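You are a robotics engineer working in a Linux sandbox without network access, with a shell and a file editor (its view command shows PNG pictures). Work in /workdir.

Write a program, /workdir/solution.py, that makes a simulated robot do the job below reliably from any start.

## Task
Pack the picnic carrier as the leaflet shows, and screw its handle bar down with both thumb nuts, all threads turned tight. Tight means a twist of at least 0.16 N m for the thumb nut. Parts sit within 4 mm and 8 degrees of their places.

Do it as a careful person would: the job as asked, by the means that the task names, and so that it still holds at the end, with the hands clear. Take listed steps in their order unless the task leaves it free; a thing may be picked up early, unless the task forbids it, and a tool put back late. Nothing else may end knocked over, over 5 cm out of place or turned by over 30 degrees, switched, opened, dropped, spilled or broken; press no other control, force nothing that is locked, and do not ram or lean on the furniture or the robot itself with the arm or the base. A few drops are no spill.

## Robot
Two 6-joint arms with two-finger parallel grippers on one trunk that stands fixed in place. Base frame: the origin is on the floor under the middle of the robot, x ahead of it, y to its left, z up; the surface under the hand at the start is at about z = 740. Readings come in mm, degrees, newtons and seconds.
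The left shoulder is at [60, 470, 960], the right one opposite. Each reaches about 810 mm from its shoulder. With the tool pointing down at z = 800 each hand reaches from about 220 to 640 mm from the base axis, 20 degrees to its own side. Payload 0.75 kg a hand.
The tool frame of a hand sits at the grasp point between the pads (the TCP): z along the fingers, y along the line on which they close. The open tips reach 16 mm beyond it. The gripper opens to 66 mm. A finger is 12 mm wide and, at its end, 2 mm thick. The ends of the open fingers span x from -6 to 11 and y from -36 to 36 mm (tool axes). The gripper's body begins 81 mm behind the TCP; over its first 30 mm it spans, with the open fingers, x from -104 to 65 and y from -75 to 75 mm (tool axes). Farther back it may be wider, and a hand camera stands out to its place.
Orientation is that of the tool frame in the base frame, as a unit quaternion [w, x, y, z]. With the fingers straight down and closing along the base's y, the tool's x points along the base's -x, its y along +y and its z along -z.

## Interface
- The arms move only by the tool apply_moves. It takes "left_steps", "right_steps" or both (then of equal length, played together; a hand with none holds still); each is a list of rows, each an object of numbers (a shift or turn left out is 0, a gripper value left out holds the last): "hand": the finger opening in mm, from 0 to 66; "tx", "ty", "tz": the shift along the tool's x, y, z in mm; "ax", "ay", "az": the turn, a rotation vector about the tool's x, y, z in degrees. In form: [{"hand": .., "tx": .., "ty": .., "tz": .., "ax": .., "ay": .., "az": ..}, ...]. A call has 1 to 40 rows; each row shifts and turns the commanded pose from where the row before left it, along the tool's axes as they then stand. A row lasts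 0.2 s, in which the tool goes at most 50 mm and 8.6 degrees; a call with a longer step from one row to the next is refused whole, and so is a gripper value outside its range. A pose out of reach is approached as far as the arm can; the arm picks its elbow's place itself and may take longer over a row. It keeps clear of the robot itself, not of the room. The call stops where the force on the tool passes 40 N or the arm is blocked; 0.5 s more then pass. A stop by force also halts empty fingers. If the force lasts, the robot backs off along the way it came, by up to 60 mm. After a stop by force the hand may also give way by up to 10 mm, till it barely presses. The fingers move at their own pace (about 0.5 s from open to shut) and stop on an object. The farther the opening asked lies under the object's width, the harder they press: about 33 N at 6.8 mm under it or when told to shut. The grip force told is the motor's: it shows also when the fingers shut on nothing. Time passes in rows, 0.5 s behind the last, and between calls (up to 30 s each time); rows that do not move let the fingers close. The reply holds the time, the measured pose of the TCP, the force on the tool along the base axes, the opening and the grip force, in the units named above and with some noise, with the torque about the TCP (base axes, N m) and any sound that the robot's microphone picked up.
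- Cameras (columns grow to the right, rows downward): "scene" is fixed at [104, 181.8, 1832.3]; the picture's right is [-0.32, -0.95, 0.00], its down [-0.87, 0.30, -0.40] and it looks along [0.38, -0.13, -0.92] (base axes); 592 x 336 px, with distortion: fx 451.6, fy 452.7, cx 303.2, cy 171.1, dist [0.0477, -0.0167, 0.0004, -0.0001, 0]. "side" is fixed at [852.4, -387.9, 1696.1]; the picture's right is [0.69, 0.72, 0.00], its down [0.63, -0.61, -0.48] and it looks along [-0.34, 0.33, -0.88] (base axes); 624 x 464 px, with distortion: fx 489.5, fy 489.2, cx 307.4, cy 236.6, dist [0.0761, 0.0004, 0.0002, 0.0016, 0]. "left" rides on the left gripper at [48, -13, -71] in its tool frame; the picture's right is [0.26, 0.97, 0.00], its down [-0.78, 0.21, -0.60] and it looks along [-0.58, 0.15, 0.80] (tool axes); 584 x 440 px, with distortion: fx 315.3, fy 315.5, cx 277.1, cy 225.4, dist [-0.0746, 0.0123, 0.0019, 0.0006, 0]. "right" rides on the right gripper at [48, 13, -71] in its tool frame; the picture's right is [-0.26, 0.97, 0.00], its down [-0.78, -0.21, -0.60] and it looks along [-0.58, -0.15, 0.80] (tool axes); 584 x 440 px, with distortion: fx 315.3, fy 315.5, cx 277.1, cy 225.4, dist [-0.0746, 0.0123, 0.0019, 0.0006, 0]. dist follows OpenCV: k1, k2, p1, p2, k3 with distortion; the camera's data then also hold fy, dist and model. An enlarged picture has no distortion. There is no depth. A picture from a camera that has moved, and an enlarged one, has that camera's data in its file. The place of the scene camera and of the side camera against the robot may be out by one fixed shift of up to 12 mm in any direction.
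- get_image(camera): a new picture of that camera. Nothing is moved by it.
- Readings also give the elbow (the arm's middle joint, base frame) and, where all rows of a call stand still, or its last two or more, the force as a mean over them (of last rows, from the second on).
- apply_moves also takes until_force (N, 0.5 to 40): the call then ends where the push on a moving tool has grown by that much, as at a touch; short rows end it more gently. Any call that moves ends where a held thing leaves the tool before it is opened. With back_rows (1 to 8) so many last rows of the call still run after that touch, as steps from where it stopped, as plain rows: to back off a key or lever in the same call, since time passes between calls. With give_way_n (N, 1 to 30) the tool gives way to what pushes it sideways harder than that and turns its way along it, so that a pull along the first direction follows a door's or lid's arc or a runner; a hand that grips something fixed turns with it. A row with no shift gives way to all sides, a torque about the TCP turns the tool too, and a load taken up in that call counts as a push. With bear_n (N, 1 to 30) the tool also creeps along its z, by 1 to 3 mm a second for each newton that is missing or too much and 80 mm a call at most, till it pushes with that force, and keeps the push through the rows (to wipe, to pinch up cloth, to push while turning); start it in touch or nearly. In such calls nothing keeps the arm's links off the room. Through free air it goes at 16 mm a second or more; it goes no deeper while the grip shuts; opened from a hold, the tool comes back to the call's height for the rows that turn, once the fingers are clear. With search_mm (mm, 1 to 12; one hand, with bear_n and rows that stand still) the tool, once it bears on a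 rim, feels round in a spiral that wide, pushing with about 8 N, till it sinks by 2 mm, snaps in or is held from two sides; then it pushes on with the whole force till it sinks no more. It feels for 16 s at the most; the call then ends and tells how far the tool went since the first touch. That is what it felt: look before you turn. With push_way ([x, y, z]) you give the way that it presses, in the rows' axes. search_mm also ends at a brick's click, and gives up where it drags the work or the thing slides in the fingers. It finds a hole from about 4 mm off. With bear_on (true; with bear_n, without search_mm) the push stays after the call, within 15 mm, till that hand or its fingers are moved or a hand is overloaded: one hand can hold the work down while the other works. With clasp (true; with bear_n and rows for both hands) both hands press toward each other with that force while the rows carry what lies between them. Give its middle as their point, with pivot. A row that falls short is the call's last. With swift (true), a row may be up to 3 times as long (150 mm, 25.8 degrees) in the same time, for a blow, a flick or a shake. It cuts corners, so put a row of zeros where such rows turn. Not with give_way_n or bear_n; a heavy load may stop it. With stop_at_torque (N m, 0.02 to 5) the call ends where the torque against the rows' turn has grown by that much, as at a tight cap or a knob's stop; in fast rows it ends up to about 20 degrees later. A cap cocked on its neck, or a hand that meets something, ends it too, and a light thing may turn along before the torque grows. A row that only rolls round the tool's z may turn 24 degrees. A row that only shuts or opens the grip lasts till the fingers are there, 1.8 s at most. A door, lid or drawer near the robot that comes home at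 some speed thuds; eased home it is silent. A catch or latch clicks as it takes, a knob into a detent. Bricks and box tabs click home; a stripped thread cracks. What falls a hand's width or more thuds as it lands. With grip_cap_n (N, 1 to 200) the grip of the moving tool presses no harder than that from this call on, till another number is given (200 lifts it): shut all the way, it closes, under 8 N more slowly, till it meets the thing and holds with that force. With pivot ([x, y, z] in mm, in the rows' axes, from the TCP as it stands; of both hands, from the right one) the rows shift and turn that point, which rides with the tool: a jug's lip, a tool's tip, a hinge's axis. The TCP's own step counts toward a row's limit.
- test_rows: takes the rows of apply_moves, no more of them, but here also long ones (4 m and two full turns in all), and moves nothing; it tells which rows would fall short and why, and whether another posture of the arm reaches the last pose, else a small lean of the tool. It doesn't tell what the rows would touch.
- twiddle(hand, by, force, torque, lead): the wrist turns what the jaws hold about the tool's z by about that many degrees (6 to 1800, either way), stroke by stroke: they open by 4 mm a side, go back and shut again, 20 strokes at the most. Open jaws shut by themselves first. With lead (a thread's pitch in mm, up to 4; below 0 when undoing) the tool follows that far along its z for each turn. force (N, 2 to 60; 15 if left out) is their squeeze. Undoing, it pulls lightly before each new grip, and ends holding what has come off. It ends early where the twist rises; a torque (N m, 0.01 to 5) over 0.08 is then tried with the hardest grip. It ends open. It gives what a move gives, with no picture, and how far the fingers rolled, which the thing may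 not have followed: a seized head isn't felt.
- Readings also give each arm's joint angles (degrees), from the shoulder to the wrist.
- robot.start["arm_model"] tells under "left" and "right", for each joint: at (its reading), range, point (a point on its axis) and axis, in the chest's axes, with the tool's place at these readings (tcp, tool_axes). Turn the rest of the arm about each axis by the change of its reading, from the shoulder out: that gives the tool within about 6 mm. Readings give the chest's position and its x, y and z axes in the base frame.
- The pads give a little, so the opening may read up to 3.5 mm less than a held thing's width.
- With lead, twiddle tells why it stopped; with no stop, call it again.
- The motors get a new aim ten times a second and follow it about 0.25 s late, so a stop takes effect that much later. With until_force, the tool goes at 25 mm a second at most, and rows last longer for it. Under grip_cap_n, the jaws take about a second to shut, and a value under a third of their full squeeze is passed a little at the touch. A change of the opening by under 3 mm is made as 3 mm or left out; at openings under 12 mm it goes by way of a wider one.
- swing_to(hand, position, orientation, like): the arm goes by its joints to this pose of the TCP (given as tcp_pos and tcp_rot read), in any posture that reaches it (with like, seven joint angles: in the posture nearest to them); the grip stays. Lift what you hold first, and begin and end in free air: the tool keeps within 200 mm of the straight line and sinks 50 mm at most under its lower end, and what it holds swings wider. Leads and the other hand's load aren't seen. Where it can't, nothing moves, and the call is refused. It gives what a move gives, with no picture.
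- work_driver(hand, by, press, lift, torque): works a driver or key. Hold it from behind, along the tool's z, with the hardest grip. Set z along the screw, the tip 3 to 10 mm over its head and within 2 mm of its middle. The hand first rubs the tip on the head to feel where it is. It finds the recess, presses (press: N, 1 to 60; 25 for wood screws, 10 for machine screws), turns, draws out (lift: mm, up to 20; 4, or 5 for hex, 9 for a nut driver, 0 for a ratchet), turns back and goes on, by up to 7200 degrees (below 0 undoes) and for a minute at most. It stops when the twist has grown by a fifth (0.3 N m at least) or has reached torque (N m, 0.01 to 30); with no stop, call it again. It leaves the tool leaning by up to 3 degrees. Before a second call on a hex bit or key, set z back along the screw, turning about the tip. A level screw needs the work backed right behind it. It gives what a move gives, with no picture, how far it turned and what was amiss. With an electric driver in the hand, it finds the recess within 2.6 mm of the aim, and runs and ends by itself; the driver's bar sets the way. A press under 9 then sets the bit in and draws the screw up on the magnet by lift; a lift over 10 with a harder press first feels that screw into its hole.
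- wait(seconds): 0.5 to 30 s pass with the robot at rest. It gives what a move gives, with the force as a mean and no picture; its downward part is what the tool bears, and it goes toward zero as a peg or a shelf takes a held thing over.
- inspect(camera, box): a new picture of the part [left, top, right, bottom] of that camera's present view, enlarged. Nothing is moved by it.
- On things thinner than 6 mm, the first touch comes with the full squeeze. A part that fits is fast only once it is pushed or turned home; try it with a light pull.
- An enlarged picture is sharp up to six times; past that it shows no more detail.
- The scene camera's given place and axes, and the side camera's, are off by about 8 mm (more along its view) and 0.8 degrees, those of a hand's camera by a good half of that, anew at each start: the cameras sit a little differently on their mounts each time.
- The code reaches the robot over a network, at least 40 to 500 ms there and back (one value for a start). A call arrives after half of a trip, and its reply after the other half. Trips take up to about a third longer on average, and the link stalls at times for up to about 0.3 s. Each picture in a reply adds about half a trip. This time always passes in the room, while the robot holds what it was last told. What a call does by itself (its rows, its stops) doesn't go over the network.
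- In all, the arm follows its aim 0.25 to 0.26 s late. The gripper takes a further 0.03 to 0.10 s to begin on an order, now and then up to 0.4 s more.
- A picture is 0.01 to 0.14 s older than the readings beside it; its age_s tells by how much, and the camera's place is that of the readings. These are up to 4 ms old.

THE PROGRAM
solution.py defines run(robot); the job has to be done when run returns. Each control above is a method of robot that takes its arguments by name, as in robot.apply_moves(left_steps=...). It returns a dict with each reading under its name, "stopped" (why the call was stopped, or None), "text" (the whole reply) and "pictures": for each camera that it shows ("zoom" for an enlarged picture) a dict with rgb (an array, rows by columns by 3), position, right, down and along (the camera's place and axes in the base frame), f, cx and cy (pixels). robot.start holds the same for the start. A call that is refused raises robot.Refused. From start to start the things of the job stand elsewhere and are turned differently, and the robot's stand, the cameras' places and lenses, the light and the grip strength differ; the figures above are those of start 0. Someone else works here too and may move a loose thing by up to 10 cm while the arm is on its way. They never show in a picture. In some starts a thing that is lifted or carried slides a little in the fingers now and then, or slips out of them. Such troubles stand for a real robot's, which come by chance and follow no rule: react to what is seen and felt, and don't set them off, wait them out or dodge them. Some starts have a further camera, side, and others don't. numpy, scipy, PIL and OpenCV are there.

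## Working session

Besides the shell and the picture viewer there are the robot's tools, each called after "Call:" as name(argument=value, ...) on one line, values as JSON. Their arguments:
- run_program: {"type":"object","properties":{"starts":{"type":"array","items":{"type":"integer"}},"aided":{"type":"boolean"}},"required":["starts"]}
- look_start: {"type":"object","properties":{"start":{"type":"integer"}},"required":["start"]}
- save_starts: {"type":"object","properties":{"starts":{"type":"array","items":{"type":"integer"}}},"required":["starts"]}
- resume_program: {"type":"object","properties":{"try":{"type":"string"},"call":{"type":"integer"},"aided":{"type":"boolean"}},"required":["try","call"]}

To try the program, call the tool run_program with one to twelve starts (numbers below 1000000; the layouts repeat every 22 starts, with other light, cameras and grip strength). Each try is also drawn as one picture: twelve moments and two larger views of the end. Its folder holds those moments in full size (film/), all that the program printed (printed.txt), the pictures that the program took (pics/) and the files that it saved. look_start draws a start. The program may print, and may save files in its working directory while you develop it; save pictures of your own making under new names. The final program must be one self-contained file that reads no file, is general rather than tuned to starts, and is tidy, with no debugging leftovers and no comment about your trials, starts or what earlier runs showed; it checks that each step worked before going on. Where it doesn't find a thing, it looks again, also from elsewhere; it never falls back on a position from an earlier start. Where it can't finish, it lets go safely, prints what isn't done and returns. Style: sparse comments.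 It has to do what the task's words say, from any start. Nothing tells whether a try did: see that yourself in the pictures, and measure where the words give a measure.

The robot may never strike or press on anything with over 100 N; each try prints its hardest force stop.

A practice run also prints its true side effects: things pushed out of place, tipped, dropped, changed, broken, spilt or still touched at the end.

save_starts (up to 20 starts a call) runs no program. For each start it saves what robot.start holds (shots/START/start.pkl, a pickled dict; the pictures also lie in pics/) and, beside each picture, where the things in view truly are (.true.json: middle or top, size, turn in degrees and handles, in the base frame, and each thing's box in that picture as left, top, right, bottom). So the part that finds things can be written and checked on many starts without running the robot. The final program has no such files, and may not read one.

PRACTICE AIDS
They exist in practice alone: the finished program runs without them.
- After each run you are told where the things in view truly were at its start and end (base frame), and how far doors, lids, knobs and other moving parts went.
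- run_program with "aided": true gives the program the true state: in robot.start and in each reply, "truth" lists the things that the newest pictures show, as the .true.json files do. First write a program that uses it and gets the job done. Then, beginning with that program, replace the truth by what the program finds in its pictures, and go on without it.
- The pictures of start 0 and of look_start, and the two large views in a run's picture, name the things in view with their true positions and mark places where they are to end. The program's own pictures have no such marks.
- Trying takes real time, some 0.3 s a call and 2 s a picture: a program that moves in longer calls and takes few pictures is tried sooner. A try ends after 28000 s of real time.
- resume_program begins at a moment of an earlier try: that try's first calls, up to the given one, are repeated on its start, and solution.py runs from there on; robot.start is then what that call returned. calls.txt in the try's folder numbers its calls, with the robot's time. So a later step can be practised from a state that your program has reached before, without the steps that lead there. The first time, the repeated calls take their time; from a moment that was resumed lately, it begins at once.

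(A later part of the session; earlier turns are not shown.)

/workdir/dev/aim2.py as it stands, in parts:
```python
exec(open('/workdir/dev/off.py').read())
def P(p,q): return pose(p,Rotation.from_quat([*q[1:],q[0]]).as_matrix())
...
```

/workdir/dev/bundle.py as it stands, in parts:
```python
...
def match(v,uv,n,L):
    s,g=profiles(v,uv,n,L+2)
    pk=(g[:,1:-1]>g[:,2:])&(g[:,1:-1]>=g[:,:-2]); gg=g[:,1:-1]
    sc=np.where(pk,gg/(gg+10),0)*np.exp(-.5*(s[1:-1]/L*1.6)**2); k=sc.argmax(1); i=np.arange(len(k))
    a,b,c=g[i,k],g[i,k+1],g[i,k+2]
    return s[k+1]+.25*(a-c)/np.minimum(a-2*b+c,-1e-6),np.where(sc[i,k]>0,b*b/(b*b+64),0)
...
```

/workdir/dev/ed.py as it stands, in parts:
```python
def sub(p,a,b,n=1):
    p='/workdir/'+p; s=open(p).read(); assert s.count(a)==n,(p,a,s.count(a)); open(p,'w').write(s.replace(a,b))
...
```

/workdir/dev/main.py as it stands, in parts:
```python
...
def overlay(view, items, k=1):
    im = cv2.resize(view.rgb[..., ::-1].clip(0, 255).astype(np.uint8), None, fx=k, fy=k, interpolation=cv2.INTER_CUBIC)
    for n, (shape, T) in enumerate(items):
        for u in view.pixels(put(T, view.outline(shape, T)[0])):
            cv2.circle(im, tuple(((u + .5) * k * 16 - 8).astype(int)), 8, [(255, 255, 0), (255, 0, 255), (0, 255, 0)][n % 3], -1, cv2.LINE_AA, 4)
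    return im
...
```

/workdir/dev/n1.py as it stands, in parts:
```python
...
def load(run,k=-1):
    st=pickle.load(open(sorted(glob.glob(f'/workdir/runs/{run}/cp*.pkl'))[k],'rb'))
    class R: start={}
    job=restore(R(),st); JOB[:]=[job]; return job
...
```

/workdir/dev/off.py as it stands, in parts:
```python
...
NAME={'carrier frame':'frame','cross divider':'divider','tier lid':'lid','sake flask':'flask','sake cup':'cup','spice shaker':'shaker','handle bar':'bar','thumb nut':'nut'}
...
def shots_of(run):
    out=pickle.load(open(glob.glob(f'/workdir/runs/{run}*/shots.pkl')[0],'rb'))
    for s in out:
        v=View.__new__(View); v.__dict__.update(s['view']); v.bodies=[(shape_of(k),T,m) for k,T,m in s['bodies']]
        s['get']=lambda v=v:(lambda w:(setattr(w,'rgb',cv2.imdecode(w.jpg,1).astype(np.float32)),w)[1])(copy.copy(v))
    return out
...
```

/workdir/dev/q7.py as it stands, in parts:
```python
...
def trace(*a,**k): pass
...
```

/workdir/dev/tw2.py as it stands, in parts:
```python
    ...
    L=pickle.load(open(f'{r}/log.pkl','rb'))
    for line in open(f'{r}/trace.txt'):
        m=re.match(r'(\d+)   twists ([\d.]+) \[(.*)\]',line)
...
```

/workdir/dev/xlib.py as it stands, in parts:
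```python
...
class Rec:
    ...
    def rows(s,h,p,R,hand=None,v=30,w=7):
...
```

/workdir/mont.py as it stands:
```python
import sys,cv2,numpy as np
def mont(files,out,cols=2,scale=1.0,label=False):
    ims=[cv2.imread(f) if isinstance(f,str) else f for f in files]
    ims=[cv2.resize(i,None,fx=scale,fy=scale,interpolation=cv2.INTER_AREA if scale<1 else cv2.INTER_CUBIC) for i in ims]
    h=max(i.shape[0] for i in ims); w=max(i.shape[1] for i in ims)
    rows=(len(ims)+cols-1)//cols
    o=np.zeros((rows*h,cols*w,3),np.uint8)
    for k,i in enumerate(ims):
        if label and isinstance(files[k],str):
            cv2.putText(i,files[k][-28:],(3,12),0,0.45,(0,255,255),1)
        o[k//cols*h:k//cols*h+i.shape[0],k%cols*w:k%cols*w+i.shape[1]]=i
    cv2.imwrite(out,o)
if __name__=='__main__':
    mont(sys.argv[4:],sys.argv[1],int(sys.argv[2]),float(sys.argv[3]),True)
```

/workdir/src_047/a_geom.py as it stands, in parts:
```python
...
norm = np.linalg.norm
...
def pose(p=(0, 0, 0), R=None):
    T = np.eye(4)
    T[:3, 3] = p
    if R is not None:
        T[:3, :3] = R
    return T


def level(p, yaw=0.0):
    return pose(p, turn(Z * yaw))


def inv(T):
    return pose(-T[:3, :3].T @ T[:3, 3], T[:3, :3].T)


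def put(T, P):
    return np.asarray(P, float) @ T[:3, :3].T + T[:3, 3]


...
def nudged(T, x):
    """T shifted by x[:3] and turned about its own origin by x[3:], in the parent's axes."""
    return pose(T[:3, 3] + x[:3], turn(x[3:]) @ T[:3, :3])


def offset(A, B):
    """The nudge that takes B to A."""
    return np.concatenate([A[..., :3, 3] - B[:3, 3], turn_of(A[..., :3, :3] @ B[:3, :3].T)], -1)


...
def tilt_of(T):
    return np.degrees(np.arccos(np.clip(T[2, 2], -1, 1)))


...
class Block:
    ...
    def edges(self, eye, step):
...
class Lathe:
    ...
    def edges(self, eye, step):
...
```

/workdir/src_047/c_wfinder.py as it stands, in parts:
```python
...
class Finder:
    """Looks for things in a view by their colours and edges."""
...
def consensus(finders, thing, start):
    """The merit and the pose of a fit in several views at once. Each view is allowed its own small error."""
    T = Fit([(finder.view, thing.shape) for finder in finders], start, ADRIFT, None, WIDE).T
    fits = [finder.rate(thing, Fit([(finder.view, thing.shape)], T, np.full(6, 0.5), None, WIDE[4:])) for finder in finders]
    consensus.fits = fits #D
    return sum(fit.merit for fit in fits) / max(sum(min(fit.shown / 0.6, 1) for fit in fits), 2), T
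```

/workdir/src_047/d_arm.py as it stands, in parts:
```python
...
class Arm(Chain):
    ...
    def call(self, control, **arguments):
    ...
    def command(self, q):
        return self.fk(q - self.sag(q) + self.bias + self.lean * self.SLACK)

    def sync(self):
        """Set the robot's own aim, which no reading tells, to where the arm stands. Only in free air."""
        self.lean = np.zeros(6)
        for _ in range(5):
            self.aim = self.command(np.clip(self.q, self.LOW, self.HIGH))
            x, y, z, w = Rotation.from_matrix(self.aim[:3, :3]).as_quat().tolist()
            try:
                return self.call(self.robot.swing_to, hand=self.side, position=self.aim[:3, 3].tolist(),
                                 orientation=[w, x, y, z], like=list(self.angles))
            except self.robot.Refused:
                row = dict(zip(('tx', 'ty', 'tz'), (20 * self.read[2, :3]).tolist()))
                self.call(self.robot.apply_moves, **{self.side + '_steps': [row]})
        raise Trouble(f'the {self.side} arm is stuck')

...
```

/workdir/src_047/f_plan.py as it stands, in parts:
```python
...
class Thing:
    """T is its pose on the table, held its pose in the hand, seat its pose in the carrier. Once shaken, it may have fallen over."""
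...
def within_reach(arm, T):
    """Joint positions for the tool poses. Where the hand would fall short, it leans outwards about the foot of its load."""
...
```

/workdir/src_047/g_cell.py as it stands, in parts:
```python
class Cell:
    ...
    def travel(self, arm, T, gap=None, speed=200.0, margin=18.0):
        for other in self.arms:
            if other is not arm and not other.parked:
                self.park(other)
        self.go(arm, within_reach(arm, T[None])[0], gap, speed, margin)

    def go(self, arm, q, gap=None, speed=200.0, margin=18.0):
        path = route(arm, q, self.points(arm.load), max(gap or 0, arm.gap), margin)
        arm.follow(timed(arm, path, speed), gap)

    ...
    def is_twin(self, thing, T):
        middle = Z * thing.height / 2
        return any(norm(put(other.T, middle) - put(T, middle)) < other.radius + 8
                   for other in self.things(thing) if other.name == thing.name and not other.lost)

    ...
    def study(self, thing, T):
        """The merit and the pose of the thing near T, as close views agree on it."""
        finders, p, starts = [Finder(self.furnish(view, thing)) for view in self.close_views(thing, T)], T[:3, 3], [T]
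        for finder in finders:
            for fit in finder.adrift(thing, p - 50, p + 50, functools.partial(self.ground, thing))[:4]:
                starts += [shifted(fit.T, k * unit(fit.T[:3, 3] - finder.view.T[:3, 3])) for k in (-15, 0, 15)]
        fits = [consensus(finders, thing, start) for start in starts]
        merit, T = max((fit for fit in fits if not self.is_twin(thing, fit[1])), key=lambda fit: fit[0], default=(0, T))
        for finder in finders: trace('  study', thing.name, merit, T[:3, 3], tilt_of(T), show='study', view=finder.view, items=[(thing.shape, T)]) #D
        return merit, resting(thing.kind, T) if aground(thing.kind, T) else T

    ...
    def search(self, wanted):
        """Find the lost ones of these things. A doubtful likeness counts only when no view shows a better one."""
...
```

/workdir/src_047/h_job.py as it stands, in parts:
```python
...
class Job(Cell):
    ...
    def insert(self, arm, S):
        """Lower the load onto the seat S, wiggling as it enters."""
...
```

View /tmp/m.jpg

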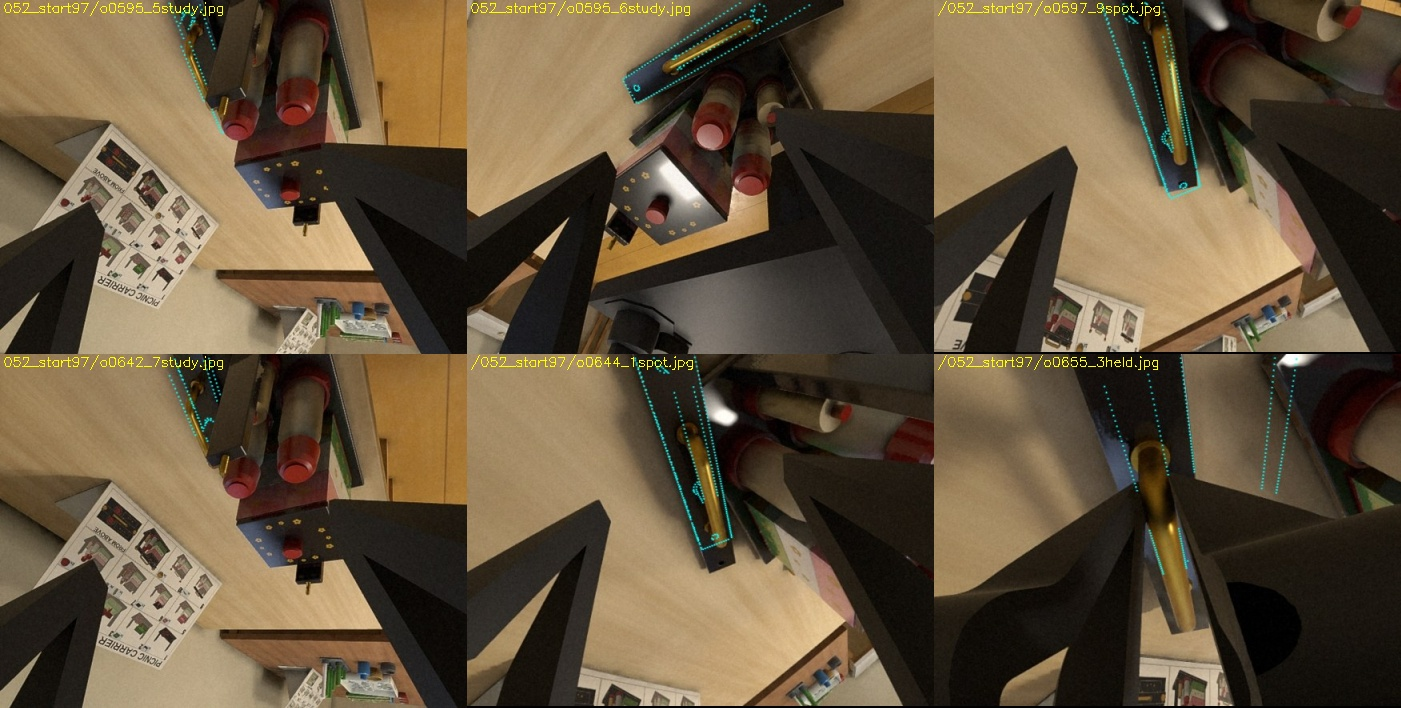

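```bash
cd /workdir && cat dev/off.py | head -60; cat dev/q9.py | head -30; sed -n '/^def vantages/,/^def /p' src/*.py; grep -n 'ADRIFT =\|ADRIFT,.*=\|WIDE =' src/*.py; sed -n '/^class Fit/,$p' src/c_vision.py
```

```text
import sys,glob,pickle,os,json
os.environ['OMP_NUM_THREADS']='1'
sys.path[:0]=['/workdir']
exec(compile(''.join(open(f).read() for f in sorted(glob.glob('/workdir/src/[a-y]_*.py')))+open('/workdir/dev/main.py').read(),'/workdir/solution.py','exec'))
from mont import mont
NAME={'carrier frame':'frame','cross divider':'divider','tier lid':'lid','sake flask':'flask','sake cup':'cup','spice shaker':'shaker','handle bar':'bar','thumb nut':'nut'}
def truth_pose(t): return level([*t['centre'][:2],TABLE],t['yaw'])
def shape_of(k):
    if isinstance(k,list): return Group([(shape_of(s),T) for s,T in k])
    if isinstance(k,float): return finger_shape(round(k,1))
    return SHAPES[k] if k in SHAPES else Shape(HAND) if k=='hand' else Shape([FOREARM])
def shots_of(run):
    out=pickle.load(open(glob.glob(f'/workdir/runs/{run}*/shots.pkl')[0],'rb'))
    for s in out:
        v=View.__new__(View); v.__dict__.update(s['view']); v.bodies=[(shape_of(k),T,m) for k,T,m in s['bodies']]
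        s['get']=lambda v=v:(lambda w:(setattr(w,'rgb',cv2.imdecode(w.jpg,1).astype(np.float32)),w)[1])(copy.copy(v))
    return out
def plots(cells,cols,xl,yl,size=(300,230),out='/tmp/m.png'):
    ims=[]
    for title,series in cells:
        im=np.full((size[1],size[0],3),255,np.uint8)
        f=lambda x,y:(int((x-xl[0])/(xl[1]-xl[0])*size[0]),int((yl[1]-y)/(yl[1]-yl[0])*size[1]))
        for g in np.arange(-4,4.1,.5): cv2.line(im,f(xl[0],g),f(xl[1],g),(0,0,0) if g==0 else (215,215,215)); cv2.line(im,f(g,yl[0]),f(g,yl[1]),(0,0,0) if g==0 else (215,215,215))
        for xs,ys,col in series:
            for x,y in zip(xs,ys): cv2.circle(im,f(x,y),1,col,-1)
        cv2.putText(im,title,(3,14),0,.45,(0,0,0)); cv2.rectangle(im,(0,0),(size[0]-1,size[1]-1),(0,0,0)); ims.append(im)
    cv2.imwrite(out,np.vstack([np.hstack(ims[i:i+cols]) for i in range(0,len(ims),cols)]))
exec(open('/workdir/dev/q7.py').read().split("if __name__")[0])
E=[]
for run,k,v,th,T,tr in cases(sys.argv[2:],sys.argv[1].split(',')):
    if not tr: continue
    U,sc=replay(v,th); d=offset(U,T); e=[abs(tilt_of(W)-tr['tilt']) for W in (T,U)]; E.append(e)
    if e[1]>e[0]+1.5 or norm(d[:3])>1.2: print(run,k,th.name,'true tilt',tr['tilt'],'score',round(sc,2),'tilt err old/new',np.round(e,1),'moved',d[:3].round(1),'centre err',[(put(W,Z*th.height/2)-tr["centre"]).round(1) for W in (T,U)],flush=True)
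print(len(E),np.mean(E,0),np.median(E,0))
def vantages(arm, target):
    """Joint positions, high over everything, from which the hand's camera has the target in view."""
    eyes = np.array([(x, target[1] + y, z) for x in range(250, 560, 75) for y in range(-300, 301, 75) for z in (1070, 1130)])
    T = looking(arm, eyes[norm(eyes - target, axis=1) < 430], target)
    q = arm.joints(T)
    return q[arm.reaches(q) & (q[:, 2] > 30) & (np.abs(q[:, 3]) < 45) & (np.abs(q[:, 5]) < 145) & (T[:, 2, 2] < -0.8)
             & (T[:, 2, 3] > 985) & (T[:, 0, 3] < 560)]


def telling_views(arm, F, count):
src/b_parts.py:5:ON_TABLE, ADRIFT = np.array([15, 15, 0.6, 0.15, 0.15, 8]), np.array([15, 15, 15, 10, 10, 10])
src/c_vision.py:88:WIDE = (16, 12, 8, 6, 4, 3, 2, 2, 2)
class Fit:
    """A pose found by laying a shape's edges on those of one or more pictures."""

    def __init__(self, sights, T, doubt, prior=None, reaches=(8, 6, 4, 3, 2, 2)):
        prior, contrast = T if prior is None else prior, sights[0][1].contrast
        trust = np.diag(1 / np.square(doubt)) if np.ndim(doubt) == 1 else np.linalg.inv(doubt)
        self.T, self.score, self.count, self.information, self.doubt = T, 0.0, 0, np.zeros((6, 6)), np.linalg.inv(trust)
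        for k, reach in enumerate(reaches):
            if k % 3 == 0:
                edges = [(view, *view.outline(shape, T)[:2]) for view, shape in sights]
                edges = [e for e in edges if len(e[1])]
            if sum(len(e[1]) for e in edges) < 10:
                return
            found = []
            for view, P, D in edges:
                uv, n = view.across(T, P, D)
                found.append(np.c_[view.rates(T, P, uv, n), np.transpose(view.nearest_edges(uv, n, reach, contrast))])
            found = np.vstack(found)
            J, miss, strength, x = found[:, :6], found[:, 6], found[:, 7], np.zeros(6)
            for _ in range(4):
                w = 0.2 * strength / (1 + ((miss - J @ x) / (reach / 4)) ** 2) ** 2
                self.information = J.T @ (J * w[:, None])
                x = np.linalg.solve(self.information + trust, J.T @ (w * miss) - trust @ offset(T, prior))
            T = nudged(T, x)
        self.T, self.count = T, len(miss)
        self.score = float(np.mean(strength * np.exp(-((miss - J @ x) ** 2))))
        self.doubt = np.linalg.inv(self.information + trust)


def slide(view, shape, T, radius, axes, count=1):
    """The best shifts of T within the radius (mm) in the plane of two axes."""
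    P, D, _ = view.outline(shape, T, 6)
    if len(P) < 10:
        return []
    uv, n = view.across(T, P, D)
    rate = view.rates(T, P, uv, n)[:, :3] @ np.transpose(axes)
    step = max(1.5 / np.percentile(norm(rate, axis=1), 90), radius / 40)
    s = np.arange(-(radius // step), radius // step + 1) * step
    grid = np.stack(np.meshgrid(s, s), -1)
    moved = rate @ grid.reshape(-1, 2).T
    where, g = view.slopes(uv, n, np.ceil(np.abs(moved).max()) + 1)
    g = gaussian_filter1d(g / (g + 10), 2, axis=1)
    merit = np.take_along_axis(g, np.round(2 * (moved - where[0])).astype(int), 1).mean(0).reshape(grid.shape[:2])
    merit *= 1 - 0.1 * (norm(grid, axis=2) / radius) ** 2
    peaks = np.argwhere(merit == maximum_filter(merit, 5))
    peaks = sorted(peaks, key=lambda p: -merit[p[0], p[1]])[:count]
    return [(merit[i, j], shifted(T, grid[i, j] @ axes)) for i, j in peaks]


def locate(view, shape, T, radius, doubt, yaws=(0,), axes=(X, Y), tries=2):
    """The best fit near T."""
    starts = [s for yaw in yaws for s in slide(view, shape, nudged(T, np.r_[0, 0, 0, Z * yaw]), radius, np.array(axes), tries)]
    starts = [s[1] for s in sorted(starts, key=lambda s: -s[0])[:tries]] or [T]
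    return max((Fit([(view, shape)], start, doubt) for start in starts), key=lambda fit: fit.score)
```

```bash
cd /workdir && cat > /tmp/q.py <<'EOF'
exec(open('/workdir/dev/off.py').read())
S=[s for s in shots_of('052_start97') if s['show']=='study' and s['n']==595]
F=[Finder(s['get']()) for s in S]; bar=Thing('bar'); rng=np.random.default_rng(0); res=[]
T0=level((473,-81,750),-104)
import time; t=time.time()
for k in range(60):
    T=nudged(T0,rng.normal(0,1,6)*[5,8,4,7,7,3]); m,U=consensus(F,bar,T); res.append((m,U,[ (round(f.score,2),round(f.shown,2)) for f in consensus.fits]))
for m,U,f in sorted(res,key=lambda r:-r[0])[:8]: print(round(m,2),put(U,Z*24.5).round(1),round(tilt_of(U),1),offset(U,T0)[3:].round(1),f)
print(sum(r[0]>0.8*max(x[0] for x in res) for r in res),time.time()-t)
U=max(res,key=lambda r:r[0])[1]
cv2.imwrite('/tmp/m.jpg',np.hstack([overlay(f.view,[(bar.shape,U)]) for f in F]))
print([f.view.T[:3,3] for f in F],[f.view.f for f in F])
EOF
python3 /tmp/q.py; sed -n '/^def looking/,/^def /p' src/*.py; sed -n '/def box_round/,/^$/p' src/*.py
```

```text
0.44 [472.2 -80.3 773.4] 12.2 [-0.2 12.2 -0.5] [(0.61, 0.44), (0.62, 1.0), (0.66, 0.27)]
0.44 [472.2 -80.3 773.4] 12.2 [-0.2 12.2 -0.5] [(0.61, 0.44), (0.62, 1.0), (0.65, 0.27)]
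0.44 [472.3 -80.3 773.4] 12.3 [-0.2 12.3 -0.5] [(0.61, 0.44), (0.62, 1.0), (0.66, 0.27)]
0.37 [473.  -77.4 773. ] 12.2 [-0.1 12.2 -0.5] [(0.51, 0.42), (0.52, 1.0), (0.63, 0.26)]
0.32 [474.9 -78.8 770.2] 9.9 [-1.3  9.8 -1.8] [(0.58, 0.41), (0.32, 0.95), (0.59, 0.26)]
0.25 [474.  -79.5 773.7] 8.0 [-3.6  7.1 -1.6] [(0.41, 0.46), (0.3, 1.0), (0.31, 0.28)]
0.24 [469.  -81.5 778. ] 3.9 [-2.8  2.8 -0.4] [(0.42, 0.42), (0.58, 1.0), (0.35, 0.27)]
0.23 [472.7 -80.1 776.9] 14.4 [-6.3 13.  -0.7] [(0.27, 0.44), (0.52, 1.0), (0.33, 0.27)]
4 10.819037914276123
[array([ 252.42, -298.58, 1127.8 ]), array([ 474.44, -146.89, 1066.41]), array([ 248.05,    3.98, 1132.35])] [array([391.4, 391.4]), array([285.9, 285.9]), array([346.5, 346.5])]
def looking(arm, eyes, target, spot=(0, -0.3, 1)):
    """Tool poses whose camera stands at one of the eyes and has the target at spot, a direction in the picture's axes."""
    rolls = spin(2, np.arange(0, 360, 20.0)) @ spin(1, 180.0)
    eyes, R = np.repeat(eyes, len(rolls), 0), np.tile(rolls, (len(eyes), 1, 1))
    have, want = R @ unit(arm.eye[:3, :3] @ spot), unit(target - eyes)
    T = np.tile(np.eye(4), (len(R), 1, 1))
    T[:, :3, :3] = turn(unit(np.cross(have, want)) * np.degrees(np.arccos((have * want).sum(1, keepdims=True).clip(-1, 1)))) @ R
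    T[:, :3, 3] = eyes - T[:, :3, :3] @ arm.eye[:3, 3]
    return T


def vantages(arm, target):
    def box_round(self, P):
        """A part of the picture, in its own proportions, that holds the points."""
        uv = self.pixels(P)
        size = self.size * np.clip((np.ptp(uv, axis=0) / self.size).max(), 1 / 6, 1)
        corner = np.clip((uv.min(0) + uv.max(0) - size) / 2, 0, self.size - size)
        return np.r_[corner, corner + size]
```

View /tmp/m.jpg

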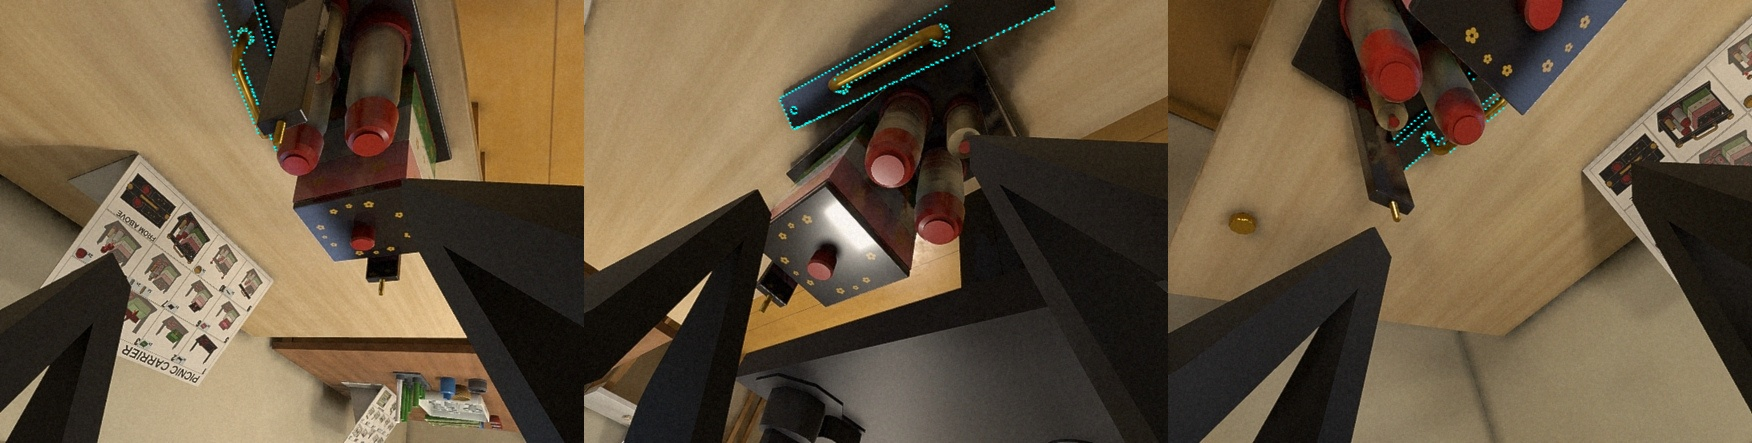

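```bash
cd /workdir && cat > dev/hop.py <<'EOF'
exec(open('/workdir/dev/off.py').read())
import time,re
def hop(finders,thing,best,count=80):
    rng=np.random.default_rng(0); middle=pose(Z*thing.height/2)
    for k in range(count):
        if best[0]>0.42: break
        start=nudged(best[1]@middle,rng.normal(0,1,6)*[6,6,5,7,7,4]*(1+k%2))@inv(middle)
        fit=consensus(finders,thing,start)
        if fit[0]>best[0]: best=fit
    return best,k
for run in sorted(sum([glob.glob(f'/workdir/runs/{a}*/shots.pkl') for a in sys.argv[1:]],[])):
    r=run.split('/')[-2]; txt=open(run.replace('shots.pkl','trace.txt')).read()
    if '  study' not in txt: continue
    L=pickle.load(open(run.replace('shots.pkl','log.pkl'),'rb')); base=int(re.search(r'\d+',txt)[0]) if L[0][2].get('time',0)>0 else 0
    S=[s for s in shots_of(r) if s['show']=='study']
    for n in sorted({s['n'] for s in S}):
        ss=[s for s in S if s['n']==n]; m=re.search(rf'^{n}   study (.*?) ([\d.]+) \[',txt,re.M); thing=Thing(m[1]); T=ss[0]['items'][0][1]
        if float(m[2])>0.42: continue
        F=[Finder(s['get']()) for s in ss]; t=time.time(); (mm,U),k=hop(F,thing,(float(m[2]),T))
        tr=[x for _,_,rep in L[max(n-base-12,0):n-base+1] for x in rep.get('truth') or [] if NAME.get(x['name'],x['name'])==thing.name]
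        c=lambda W:put(W,Z*thing.height/2)
        x=min(tr[::-1],key=lambda x:round(norm(c(U)-x['centre'])/10)) if tr else None
        print(r,n,thing.name,f'{float(m[2]):.2f}->{mm:.2f} k{k} {time.time()-t:.0f}s',x and f'err {norm(c(T)-x["centre"]):.0f}->{norm(c(U)-x["centre"]):.0f} tilt {tilt_of(T):.0f}->{tilt_of(U):.0f} true {x["tilt"]}',flush=True)
EOF
(timeout 570 python3 dev/hop.py 05 04 > /tmp/h1.txt 2>&1 &) ; timeout 570 python3 dev/hop.py 03 > /tmp/h2.txt 2>&1; sleep 5; cat /tmp/h1.txt /tmp/h2.txt | cut -c1-150
```

```text
(no output)
```

```bash
cd /workdir && sleep 100; cat /tmp/h1.txt /tmp/h2.txt | cut -c1-150; ls runs/*/shots.pkl | wc -l; ps aux | grep hop.py | head -3
```

```text
040_start26 104 nut 0.32->0.32 k79 8s err 4->4 tilt 1->1 true 0
040_start26 575 flask 0.27->0.27 k79 13s err 5->5 tilt 0->0 true 0
040_start26 607 flask 0.31->0.31 k79 14s err 5->5 tilt 1->1 true 0
040_start26 664 flask 0.33->0.33 k79 10s err 3->3 tilt 0->0 true 0
040_start26 736 cup 0.26->0.26 k79 13s err 6->6 tilt 180->180 true 180
040_start27 97 cup 0.30->0.31 k79 11s err 2->2 tilt 179->179 true 180
040_start27 184 nut 0.33->0.33 k79 9s err 1->1 tilt 1->1 true 0
040_start27 635 flask 0.23->0.23 k79 13s err 3->3 tilt 90->90 true 90
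040_start27 666 flask 0.33->0.33 k79 13s err 3->3 tilt 90->90 true 90
119
agent    14350  0.0  0.0   7696  3284 ?        S    10:16   0:00 timeout 570 python3 dev/hop.py 05 04
agent    14377  0.0  0.0   4320  2636 ?        S    10:17   0:00 grep hop.py
```

```bash
cd /workdir && python3 - <<'EOF'
import sys; sys.path.insert(0,'dev')
from ed import sub,cut
sub('src/d_arm.py','''    def sync(self):
        """Set the robot's own aim, which no reading tells, to where the arm stands. Only in free air."""
        self.lean = np.zeros(6)
        for _ in range(5):
            self.aim = self.command(np.clip(self.q, self.LOW, self.HIGH))
            x, y, z, w = Rotation.from_matrix(self.aim[:3, :3]).as_quat().tolist()
            try:
                return self.call(self.robot.swing_to, hand=self.side, position=self.aim[:3, 3].tolist(),
                                 orientation=[w, x, y, z], like=list(self.angles))
            except self.robot.Refused:
                row = dict(zip(('tx', 'ty', 'tz'), (20 * self.read[2, :3]).tolist()))
                self.call(self.robot.apply_moves, **{self.side + '_steps': [row]})
''','''    def restate(self):
        """Set the robot's own aim, which no reading tells and which drifts from the sum of the rows. Only in free air."""
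        x, y, z, w = Rotation.from_matrix(self.aim[:3, :3]).as_quat().tolist()
        try:
            return self.call(self.robot.swing_to, hand=self.side, position=self.aim[:3, 3].tolist(),
                             orientation=[w, x, y, z], like=list(self.angles))
        except self.robot.Refused:
            trace('REFUSED', self.side, self.q) #D
            return None

    def sync(self):
        """Aim at where the arm stands."""
        self.lean = np.zeros(6)
        for _ in range(5):
            self.aim = self.command(np.clip(self.q, self.LOW, self.HIGH))
            if self.restate():
                return
            row = dict(zip(('tx', 'ty', 'tz'), (20 * self.read[2, :3]).tolist()))
            self.call(self.robot.apply_moves, **{self.side + '_steps': [row]})
''',1)
sub('src/g_cell.py','''        self.go(arm, within_reach(arm, T[None])[0], gap, speed, margin)
''','''        self.go(arm, within_reach(arm, T[None])[0], gap, speed, margin)
        arm.restate()
''',1)
EOF
sed -n '/^class Thing/,/^def /p' src/f_plan.py; sed -n '/^class Group/,/^def \|^class [A-FH-Z]/p' src/*.py | head -40; sleep 300; cat /tmp/h1.txt | tail -n +10 | cut -c1-150
```

```text
class Thing:
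    """T is its pose on the table, held its pose in the hand, seat its pose in the carrier. Once shaken, it may have fallen over."""

    def __init__(self, name, T=None):
        self.name, self.kind, self.T = name, name.split()[-1], T
        self.shape = SHAPES[self.kind]
        self.held = self.grip = self.seat = self.crown_of = None
        self.hull, self.not_at = Block(self.shape.corners), []
        self.lost, self.shaken, self.tight = T is None, False, False
        self.marks = {colour: np.array(P, float) for colour, P in MARKS[name].items()}
        self.radius, self.height = norm(self.shape.corners[:, :2], axis=1).max(), self.shape.corners[:, 2].max()
        self.footprint = shadow(self.shape.corners)

    def lose(self):
        self.lost = self.shaken = True

    @property
    def state(self):
        return 'fallen ' + self.kind if tilt_of(self.T) > 45 else self.kind

    def holds(self, p, margin=8.0):
        return (self.hull.planes @ np.r_[put(inv(self.T), p), 1]).max() < margin

    @property
    def crown(self):
        """Points all over what shows from above."""
        if self.crown_of is None or np.abs(self.crown_of - self.T).max() > 0.01:
            corners, back = put(self.T, self.shape.corners), inv(self.T)
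            low, high = corners.min(0), corners.max(0)
            step = 6 if (high - low).max() < 300 else 15
            sky = np.mgrid[low[0]:high[0]:step, low[1]:high[1]:step, high[2] + 1:high[2] + 2].reshape(3, -1).T
            drop = self.shape.hit(put(back, sky), np.tile(-back[:3, 2], (len(sky), 1)), 0)
            edges = put(self.T, self.shape.edges(put(back, self.T[:3, 3] + 1e4 * Z), step / 2)[0])
            points = np.vstack([edges, sky[drop < 1e4] - drop[drop < 1e4, None] * Z])
            points = points[np.argsort(-points[:, 2])]
            self.crown_points = points[np.unique(np.round(points[:, :2] / 3), axis=0, return_index=True)[1]]
            self.crown_of = self.T.copy()
        return self.crown_points


def rise_over(blocks, T, points, margin):
class Group:
    """Several shapes, each at its pose."""

    def __init__(self, members):
        self.members, self.contrast = members, members[0][0].contrast

    def edges(self, eye, step):
        found = [(T, *shape.edges(put(inv(T), eye), step)) for shape, T in self.members]
        return (np.vstack([put(T, P) for T, P, _, _ in found]), np.vstack([D @ T[:3, :3].T for T, _, D, _ in found]),
                np.concatenate([rim for *_, rim in found]))

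    def hit(self, P, D, margin):
        return np.min([shape.hit(put(inv(T), P), D @ T[:3, :3], margin) for shape, T in self.members], 0)


def walls(x, outer, inner, z0, z1):
040_start27 1022 nut 0.26->0.26 k79 10s err 1->1 tilt 1->1 true 0
040_start29 93 nut 0.32->0.32 k79 9s err 3->3 tilt 0->0 true 0
040_start29 216 green tier 0.08->0.08 k79 17s err 48->48 tilt 28->28 true 90
040_start29 225 green tier 0.14->0.14 k79 19s err 31->31 tilt 26->26 true 90
040_start29 248 green tier 0.12->0.15 k79 18s err 32->41 tilt 26->40 true 90
040_start29 265 green tier 0.11->0.11 k79 21s err 47->47 tilt 25->25 true 90
040_start29 307 green tier 0.08->0.08 k79 20s err 53->53 tilt 7->7 true 90
040_start29 316 green tier 0.14->0.14 k79 20s err 44->44 tilt 23->23 true 90
040_start29 339 green tier 0.13->0.13 k79 20s err 38->38 tilt 30->30 true 90
040_start29 356 green tier 0.10->0.11 k79 20s err 50->47 tilt 28->28 true 90
040_start29 398 green tier 0.08->0.08 k79 18s err 43->43 tilt 6->6 true 90
040_start29 407 green tier 0.12->0.16 k79 17s err 56->59 tilt 22->36 true 90
040_start29 424 green tier 0.14->0.19 k79 18s err 42->43 tilt 34->39 true 90
040_start29 439 green tier 0.13->0.13 k79 18s err 47->47 tilt 19->19 true 90
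040_start29 456 green tier 0.12->0.12 k79 19s err 45->45 tilt 25->25 true 90
040_start29 498 green tier 0.12->0.12 k79 18s err 24->24 tilt 10->10 true 90
040_start29 507 green tier 0.13->0.13 k79 17s err 56->56 tilt 22->22 true 90
040_start29 530 green tier 0.14->0.14 k79 19s err 23->23 tilt 27->27 true 90
```

```bash
cd /workdir && (timeout 570 python3 dev/hop.py 052 048 051 047 043 > /tmp/h2.txt 2>&1 &); sleep 150; timeout 400 python3 dev/hop.py 041 042 > /tmp/h3.txt 2>&1;  cat /tmp/h1.txt | tail -n +28 | cut -c1-150; cat /tmp/h2.txt /tmp/h3.txt | cut -c1-150
```

```text
040_start29 545 green tier 0.14->0.14 k79 18s err 37->37 tilt 24->24 true 90
040_start29 557 green tier 0.14->0.20 k79 17s err 42->40 tilt 34->39 true 90
040_start29 566 green tier 0.12->0.12 k79 18s err 75->75 tilt 20->20 true 90
040_start29 608 green tier 0.08->0.08 k79 18s err 52->52 tilt 6->6 true 90
040_start29 639 green tier 0.12->0.12 k79 19s err 33->33 tilt 29->29 true 90
040_start29 649 green tier 0.03->0.06 k79 16s err 69->36 tilt 14->39 true 90
040_start29 692 green tier 0.08->0.08 k79 18s err 41->41 tilt 7->7 true 90
040_start29 701 green tier 0.14->0.14 k79 18s err 35->35 tilt 30->30 true 90
043_start66 402 flask 0.36->0.36 k79 11s err 4->4 tilt 0->0 true 0
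043_start66 685 nut 0.27->0.27 k79 6s err 7->7 tilt 1->1 true 0
043_start70 1002 nut 0.35->0.35 k79 11s err 6->6 tilt 1->1 true 0
043_start70 1037 nut 0.00->0.00 k79 7s err 211->191 tilt 22->32 true 0
043_start70 1058 nut 0.15->0.17 k79 10s err 119->110 tilt 77->77 true 0
043_start70 1071 nut 0.09->0.09 k79 6s err 506->506 tilt 90->90 true 0
043_start70 1082 nut 0.13->0.17 k79 9s err 104->94 tilt 97->97 true 0
043_start70 1094 nut 0.00->0.01 k79 8s err 212->199 tilt 112->99 true 0
043_start70 1106 nut 0.00->0.00 k79 9s err 204->202 tilt 90->105 true 0
043_start70 1115 nut 0.03->0.03 k79 9s err 211->211 tilt 71->71 true 0
043_start70 1126 nut 0.10->0.12 k79 11s err 82->81 tilt 84->94 true 0
043_start70 1136 nut 0.00->0.00 k79 7s err 352->345 tilt 178->165 true 0
043_start70 1149 nut 0.13->0.13 k79 5s err 326->326 tilt 93->93 true 0
043_start70 1160 nut 0.14->0.14 k79 8s err 103->103 tilt 88->88 true 0
043_start70 1173 nut 0.00->0.01 k79 7s err 536->609 tilt 93->120 true 0
043_start70 1182 nut 0.08->0.09 k79 8s err 80->86 tilt 70->78 true 0
043_start70 1195 nut 0.16->0.17 k79 9s err 109->113 tilt 77->79 true 0
043_start70 1205 nut 0.00->0.00 k79 4s err 398->369 tilt 89->64 true 0
043_start70 1219 nut 0.19->0.19 k79 9s err 119->119 tilt 113->113 true 0
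043_start72 530 flask 0.40->0.40 k79 12s err 2->2 tilt 0->0 true 0
043_start72 570 flask 0.36->0.39 k79 12s err 2->1 tilt 0->0 true 0
043_start72 966 bar 0.17->0.17 k79 16s err 14->14 tilt 2->2 true 111
043_start72 1107 bar 0.15->0.19 k79 14s err 10->9 tilt 11->28 true 111
041_start45 320 shaker 0.31->0.36 k79 10s err 2->2 tilt 90->90 true 90
041_start45 412 shaker 0.33->0.38 k79 8s err 1->1 tilt 90->90 true 90
041_start50 190 nut 0.16->0.16 k79 7s err 2->2 tilt 1->1 true 0
041_start50 210 nut 0.22->0.22 k79 6s err 2->2 tilt 1->1 true 0
042_start54 511 shaker 0.37->0.42 k79 8s err 8->8 tilt 90->90 true 90
042_start55 118 nut 0.21->0.21 k79 7s err 5->5 tilt 0->0 true 0
042_start56 186 nut 0.24->0.24 k79 6s err 5->5 tilt 5->5 true 0
042_start58 167 nut 0.28->0.28 k79 8s err 6->6 tilt 0->0 true 0
042_start58 434 shaker 0.27->0.31 k79 10s err 4->4 tilt 90->90 true 90
```

```bash
cd /workdir && pkill -f hop.py; timeout 400 python3 dev/hop.py 052 | cut -c1-150; sed -n '/def box_round/,+0p;/def unhidden/,/^$/p' src/*.py
```

```text
052_start89 113 nut 0.33->0.33 k79 6s err 2->2 tilt 2->2 true 0
052_start91 93 nut 0.40->0.40 k79 8s err 5->5 tilt 0->0 true 0
052_start94 458 flask 0.33->0.33 k79 11s err 1->1 tilt 0->0 true 0
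052_start96 189 nut 0.19->0.19 k79 8s err 2->2 tilt 1->1 true 0
052_start97 595 bar 0.19->0.43 k21 3s err 12->2 tilt 4->12 true 12
052_start97 618 bar 0.20->0.40 k79 15s err 19->2 tilt 7->12 true 12
052_start97 642 bar 0.23->0.24 k79 13s err 49->40 tilt 12->11 true 12
    def box_round(self, P):
    def unhidden(self, P, bodies):
        eye, clear = self.T[:3, 3], np.ones(len(P), bool)
        D, far = unit(eye - P), norm(eye - P, axis=1)
        for shape, T, margin in bodies:
            if clear.any():
                clear[clear] = shape.hit(put(inv(T), (P + 0.3 * D)[clear]), D[clear] @ T[:3, :3], margin) > far[clear]
        return clear
```

```bash
cd /workdir && python3 - <<'EOF'
import sys; sys.path.insert(0,'dev')
from ed import sub,cut
sub('src/c_wfinder.py','''    return sum(fit.merit for fit in fits) / max(sum(min(fit.shown / 0.6, 1) for fit in fits), 2), T
''','''    return sum(fit.merit for fit in fits) / max(sum(min(fit.shown / 0.6, 1) for fit in fits), 2), T


def jiggled(finders, thing, merit, T):
    """A middling consensus may have caught on the wrong edges. Try starts round it, and take a clearly good fit instead."""
    best, middle, rng = (merit, T), pose(Z * thing.height / 2), np.random.default_rng(0)
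    for k in range(80 if 0.1 < merit < 0.3 else 0):
        start = nudged(best[1] @ middle, rng.normal(0, [6, 6, 5, 7, 7, 4]) * (1 + k % 2)) @ inv(middle)
        best = max(best, consensus(finders, thing, start), key=lambda fit: fit[0])
        if best[0] > 0.4:
            break
    return best if best[0] > 0.3 else (merit, T)
''',1)
sub('src/c_wfinder.py','''    consensus.fits = fits #D
''','',1)
sub('src/g_cell.py','''        merit, T = max((fit for fit in fits if not self.is_twin(thing, fit[1])), key=lambda fit: fit[0], default=(0, T))
''','''        best = max((fit for fit in fits if not self.is_twin(thing, fit[1])), key=lambda fit: fit[0], default=(0, T))
        merit, T = jiggled(finders, thing, *best)
''',1)
EOF
awk '$1>=412 && $1<=440' runs/052_start92/trace.txt | cut -c1-140; grep 'search cup' runs/052_start92/trace.txt | cut -c1-100; awk '$1>=148 && $1<=160' runs/052_start97/trace.txt | cut -c1-140;  awk '$1>=196 && $1<=222' runs/052_start99/trace.txt | cut -c1-140; python3 dev/tr.py 052_start99 196 222 'cross divider'; python3 dev/tr.py 052_start97 145 160 'thumb nut'
```

```text
413   wiggled 7 [ 0.15  0.53  9.37  0.2   0.12 -0.36]
415   held 0.62 224 [ 0.74 -0.02 -1.88  0.02  0.06 -0.  ] gap 39.40
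415   carrier 0.58 430 [-0.17 -0.24  0.09  0.   -0.01  0.04]
415   bottom [ 0.1  -1.05  2.9  -0.09 -0.3  -0.09]
417   centred [-0.45  0.27  4.56  0.09 -0.14 -0.18]
421   carrier 0.59 566 [ 0.14  0.44  0.29 -0.    0.08 -0.05]
421 RESULT cup 0.45 0.66 [-0.33  0.56  0.13 -0.08 -0.18 -0.13]
421 fetch cup inf None None
421 AGAIN no grip takes the cup where it seems to be
433 register 0.66 1270 [-0.09 -0.62 -0.7  -0.07 -0.05 -0.12]
433 search cup 0.40 [583.87 -19.53 740.  ] 0.00
433   leads [(0.4, [584.0, -20.0, 740.0], 0), (0.4, [585.0, -19.0, 738.0], 1)]
46 search cup 0.57 [ 436.09 -248.06  740.  ] 0.00
46 search cup 0.39 [583.56 -20.65 740.  ] 0.00
433 search cup 0.40 [583.87 -19.53 740.  ] 0.00
149 spot nut 0.33 0.47 [ 1.75 -0.39  0.01  0.    0.    0.  ] 1.01
153   near nut 0.19 0.39 1.00 130 [ 0.14  0.08  0.11 -0.   -0.01 -0.  ]
154 AGAIN the fingers met something at the nut
155 clear nut 11.31 [637.3   94.48] -> [406.42 184.79]
157 spot nut 0.21 0.41 [-1.37  0.66  0.   -0.   -0.    0.  ] 1.00
159   near nut 0.28 0.31 1.00 111 [ 0.45 -0.23  0.05 -0.   -0.    0.  ]
199 register 0.84 489 [ 0.06  0.4  -0.36 -0.01 -0.05 -0.05]
199 register 0.65 634 [ 0.4   0.07  0.43  0.01 -0.17 -0.05]
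199 register 0.69 528 [-0.85  0.36 -0.22 -0.03 -0.01 -0.02]
199 EXAMINED green tier 0.62 [-0.88 -0.74 -0.05 -0.14  0.1  -0.01]
199 EXAMINED green tier 0.62 [-0.88 -0.74 -0.05 -0.14  0.1  -0.01]
199 EXAMINED green tier 0.62 [-0.88 -0.74 -0.05 -0.14  0.1  -0.01]
199 fetch divider 0.02 0 [337.44  69.23]
201 spot divider 0.74 0.86 [ 0.26  0.09 -0.06  0.    0.   -0.01] 1.01
203   near divider 0.09 0.18 0.99 286 [-0.9   1.45 -0.06 -0.03 -0.04 -0.39]
208 took divider left tilt 0.00 gap 0.00 [-0.66  0.76  0.1   0.04 -0.18 -0.05] q [ -3.  27. 124.  -4.  29.  31.]
208 AGAIN the divider is not in the fingers
218 register 0.82 488 [-0.19  0.38 -0.55  0.01 -0.03 -0.07]
218 register 0.65 653 [ 0.3  -0.12  0.63 -0.   -0.16 -0.04]
218 register 0.69 540 [-0.45  0.35 -0.33  0.04 -0.04 -0.05]
218 EXAMINED green tier 0.61 [ 0.01 -0.04 -0.17 -0.18  0.08 -0.  ]
218 EXAMINED green tier 0.61 [ 0.01 -0.04 -0.17 -0.18  0.08 -0.  ]
218 EXAMINED green tier 0.61 [ 0.01 -0.04 -0.17 -0.18  0.08 -0.  ]
218 fetch divider 0.02 0 [337.4   69.22]
220 spot divider 0.71 0.84 [22.23 32.44  0.    0.    0.   93.72] 1.01
220 AGAIN the divider stands elsewhere
196 divider ((324, 463, 755), -120, 0)
202 divider ((341, 488, 755), -121, 0)
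210 divider ((346, 495, 755), -116, 0)
145 nut ((636, 92, 748), 79, 0); nut ((629, -138, 748), -77, 0)
```

```bash
cd /workdir && python3 - <<'EOF'
import re,glob,collections,numpy as np
rows=[]
for f in sorted(glob.glob('runs/0[345]*/trace.txt')):
    if f[5:8]<'037': continue
    ls=open(f).read().split('\n')
    for i,l in enumerate(ls):
        m=re.match(r'(\d+)   near (.*?) ([\d.]+) ([\d.]+) ([\d.]+) (\d+)',l)
        if m:
            nxt=[x for x in ls[i+1:i+3] if 'AGAIN' in x]
            rows.append((float(m[4]),float(m[3]),float(m[5]),m[2],f[5:16],m[1],nxt[0].split('AGAIN')[1][:45] if nxt else ''))
print(len(rows))
for r in sorted(rows)[:48]: print(*r)
EOF
```

```text
1420
0.01 0.0 0.94 bar 039_start32 535  the bar is no longer under the hand
0.01 0.01 1.01 cup 040_start27 62  the cup is no longer under the hand
0.02 0.01 0.99 nut 052_start96 165  the nut is no longer under the hand
0.02 0.01 1.0 cup 040_start36 665  the cup is no longer under the hand
0.02 0.01 1.02 nut 052_start90 89  the nut is no longer under the hand
0.03 0.01 0.56 white tier 043_start71 230  the white tier is no longer under the hand
0.03 0.01 1.0 cup 041_start45 525  the cup is no longer under the hand
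0.03 0.01 1.0 divider 040_start26 230  the divider is no longer under the hand
0.03 0.01 1.02 nut 052_start91 69  the nut is no longer under the hand
0.03 0.02 0.56 green tier 039_start26 115  the green tier is no longer under the hand
0.03 0.02 1.0 nut 042_start58 143  the nut is no longer under the hand
0.04 0.02 0.6 pink tier 042_start52 337  the pink tier is no longer under the hand
0.04 0.02 1.0 divider 041_start39 70  the divider is no longer under the hand
0.05 0.02 1.0 nut 039_start28 92  the nut is no longer under the hand
0.05 0.03 0.65 divider 037_start22 50  the divider is no longer under the hand
0.09 0.05 0.74 divider 042_start57 144  the divider is no longer under the hand
0.1 0.05 1.0 divider 037_start23 50  the divider is no longer under the hand
0.18 0.09 0.99 divider 052_start99 203  the divider is not in the fingers
0.22 0.11 0.67 green tier 043_start70 244  the green tier is not in the fingers
0.26 0.13 1.0 shaker 041_start45 378  the fingers met something at the shaker
0.27 0.14 0.9 bar 043_start72 1068 
0.28 0.14 0.9 bar 043_start72 928 
0.28 0.14 0.91 bar 043_start72 1037  the bar is not in the fingers
0.29 0.14 0.94 bar 043_start72 994 
0.3 0.15 0.99 flask 043_start62 79 
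0.31 0.15 0.93 bar 043_start72 880 
0.31 0.16 0.9 bar 043_start72 813 
0.31 0.16 1.01 flask 039_start26 445 
0.31 0.21 0.99 shaker 039_start31 225 
0.31 0.28 1.0 nut 052_start97 159 
0.32 0.26 1.0 flask 040_start26 669 
0.32 0.3 1.01 nut 042_start55 93 
0.33 0.19 0.99 flask 041_start39 329 
0.33 0.27 1.0 flask 040_start26 638 
0.33 0.27 1.01 cup 052_start90 116 
0.34 0.26 1.01 flask 052_start90 530 
0.35 0.26 1.0 flask 042_start60 347 
0.35 0.28 1.01 nut 041_start44 72 
0.35 0.29 1.0 nut 041_start45 86 
0.35 0.3 1.0 shaker 042_start52 463 
0.35 0.32 1.02 nut 043_start73 69 
0.35 0.33 1.0 nut 040_start33 172 
0.36 0.18 0.99 flask 041_start44 91 
0.36 0.19 1.0 nut 040_start36 224 
0.36 0.23 1.04 nut 043_start81 72 
0.36 0.31 1.0 nut 043_start71 688 
0.36 0.33 1.0 nut 040_start34 895 
0.37 0.18 1.0 shaker 039_start31 625 
```

```bash
cd /workdir && python3 - <<'EOF'
import re,glob,collections,numpy as np
rows=[]
for f in sorted(glob.glob('runs/0[345]*/trace.txt')):
    if f[5:8]<'037': continue
    ls=open(f).read().split('\n')
    for i,l in enumerate(ls):
        m=re.match(r'(\d+)   near (.*?) ([\d.]+) ([\d.]+) ([\d.]+) (\d+)',l)
        s=m and re.match(r'(\d+) spot (.*?) ([\d.]+) ([\d.]+) ',ls[i-1])
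        if s and float(m[4])>0.11:
            nxt=[x for x in ls[i+1:i+3] if 'AGAIN' in x]
            rows.append((round(float(m[4])/max(float(s[4]),.01),2),float(m[4]),float(s[4]),float(m[5]),m[2],f[5:16],m[1],nxt[0].split('AGAIN')[1][:45] if nxt else ''))
for r in sorted(rows)[:14]: print(*r)
EOF
```

```text
0.21 0.18 0.86 0.99 divider 052_start99 203  the divider is not in the fingers
0.54 0.32 0.59 1.01 nut 042_start55 93 
0.59 0.35 0.59 1.0 nut 040_start33 172 
0.62 0.31 0.5 0.99 shaker 039_start31 225 
0.63 0.33 0.52 0.99 flask 041_start39 329 
0.65 0.3 0.46 0.99 flask 043_start62 79 
0.66 0.41 0.62 1.0 nut 042_start54 133 
0.68 0.43 0.63 1.01 nut 052_start99 88 
0.69 0.27 0.39 0.9 bar 043_start72 1068 
0.69 0.54 0.78 0.99 bar 043_start57 660 
0.7 0.26 0.37 1.0 shaker 041_start45 378  the fingers met something at the shaker
0.71 0.36 0.51 1.0 nut 040_start36 224 
0.71 0.49 0.69 1.0 nut 037_start23 714 
0.73 0.33 0.45 1.01 cup 052_start90 116 
```

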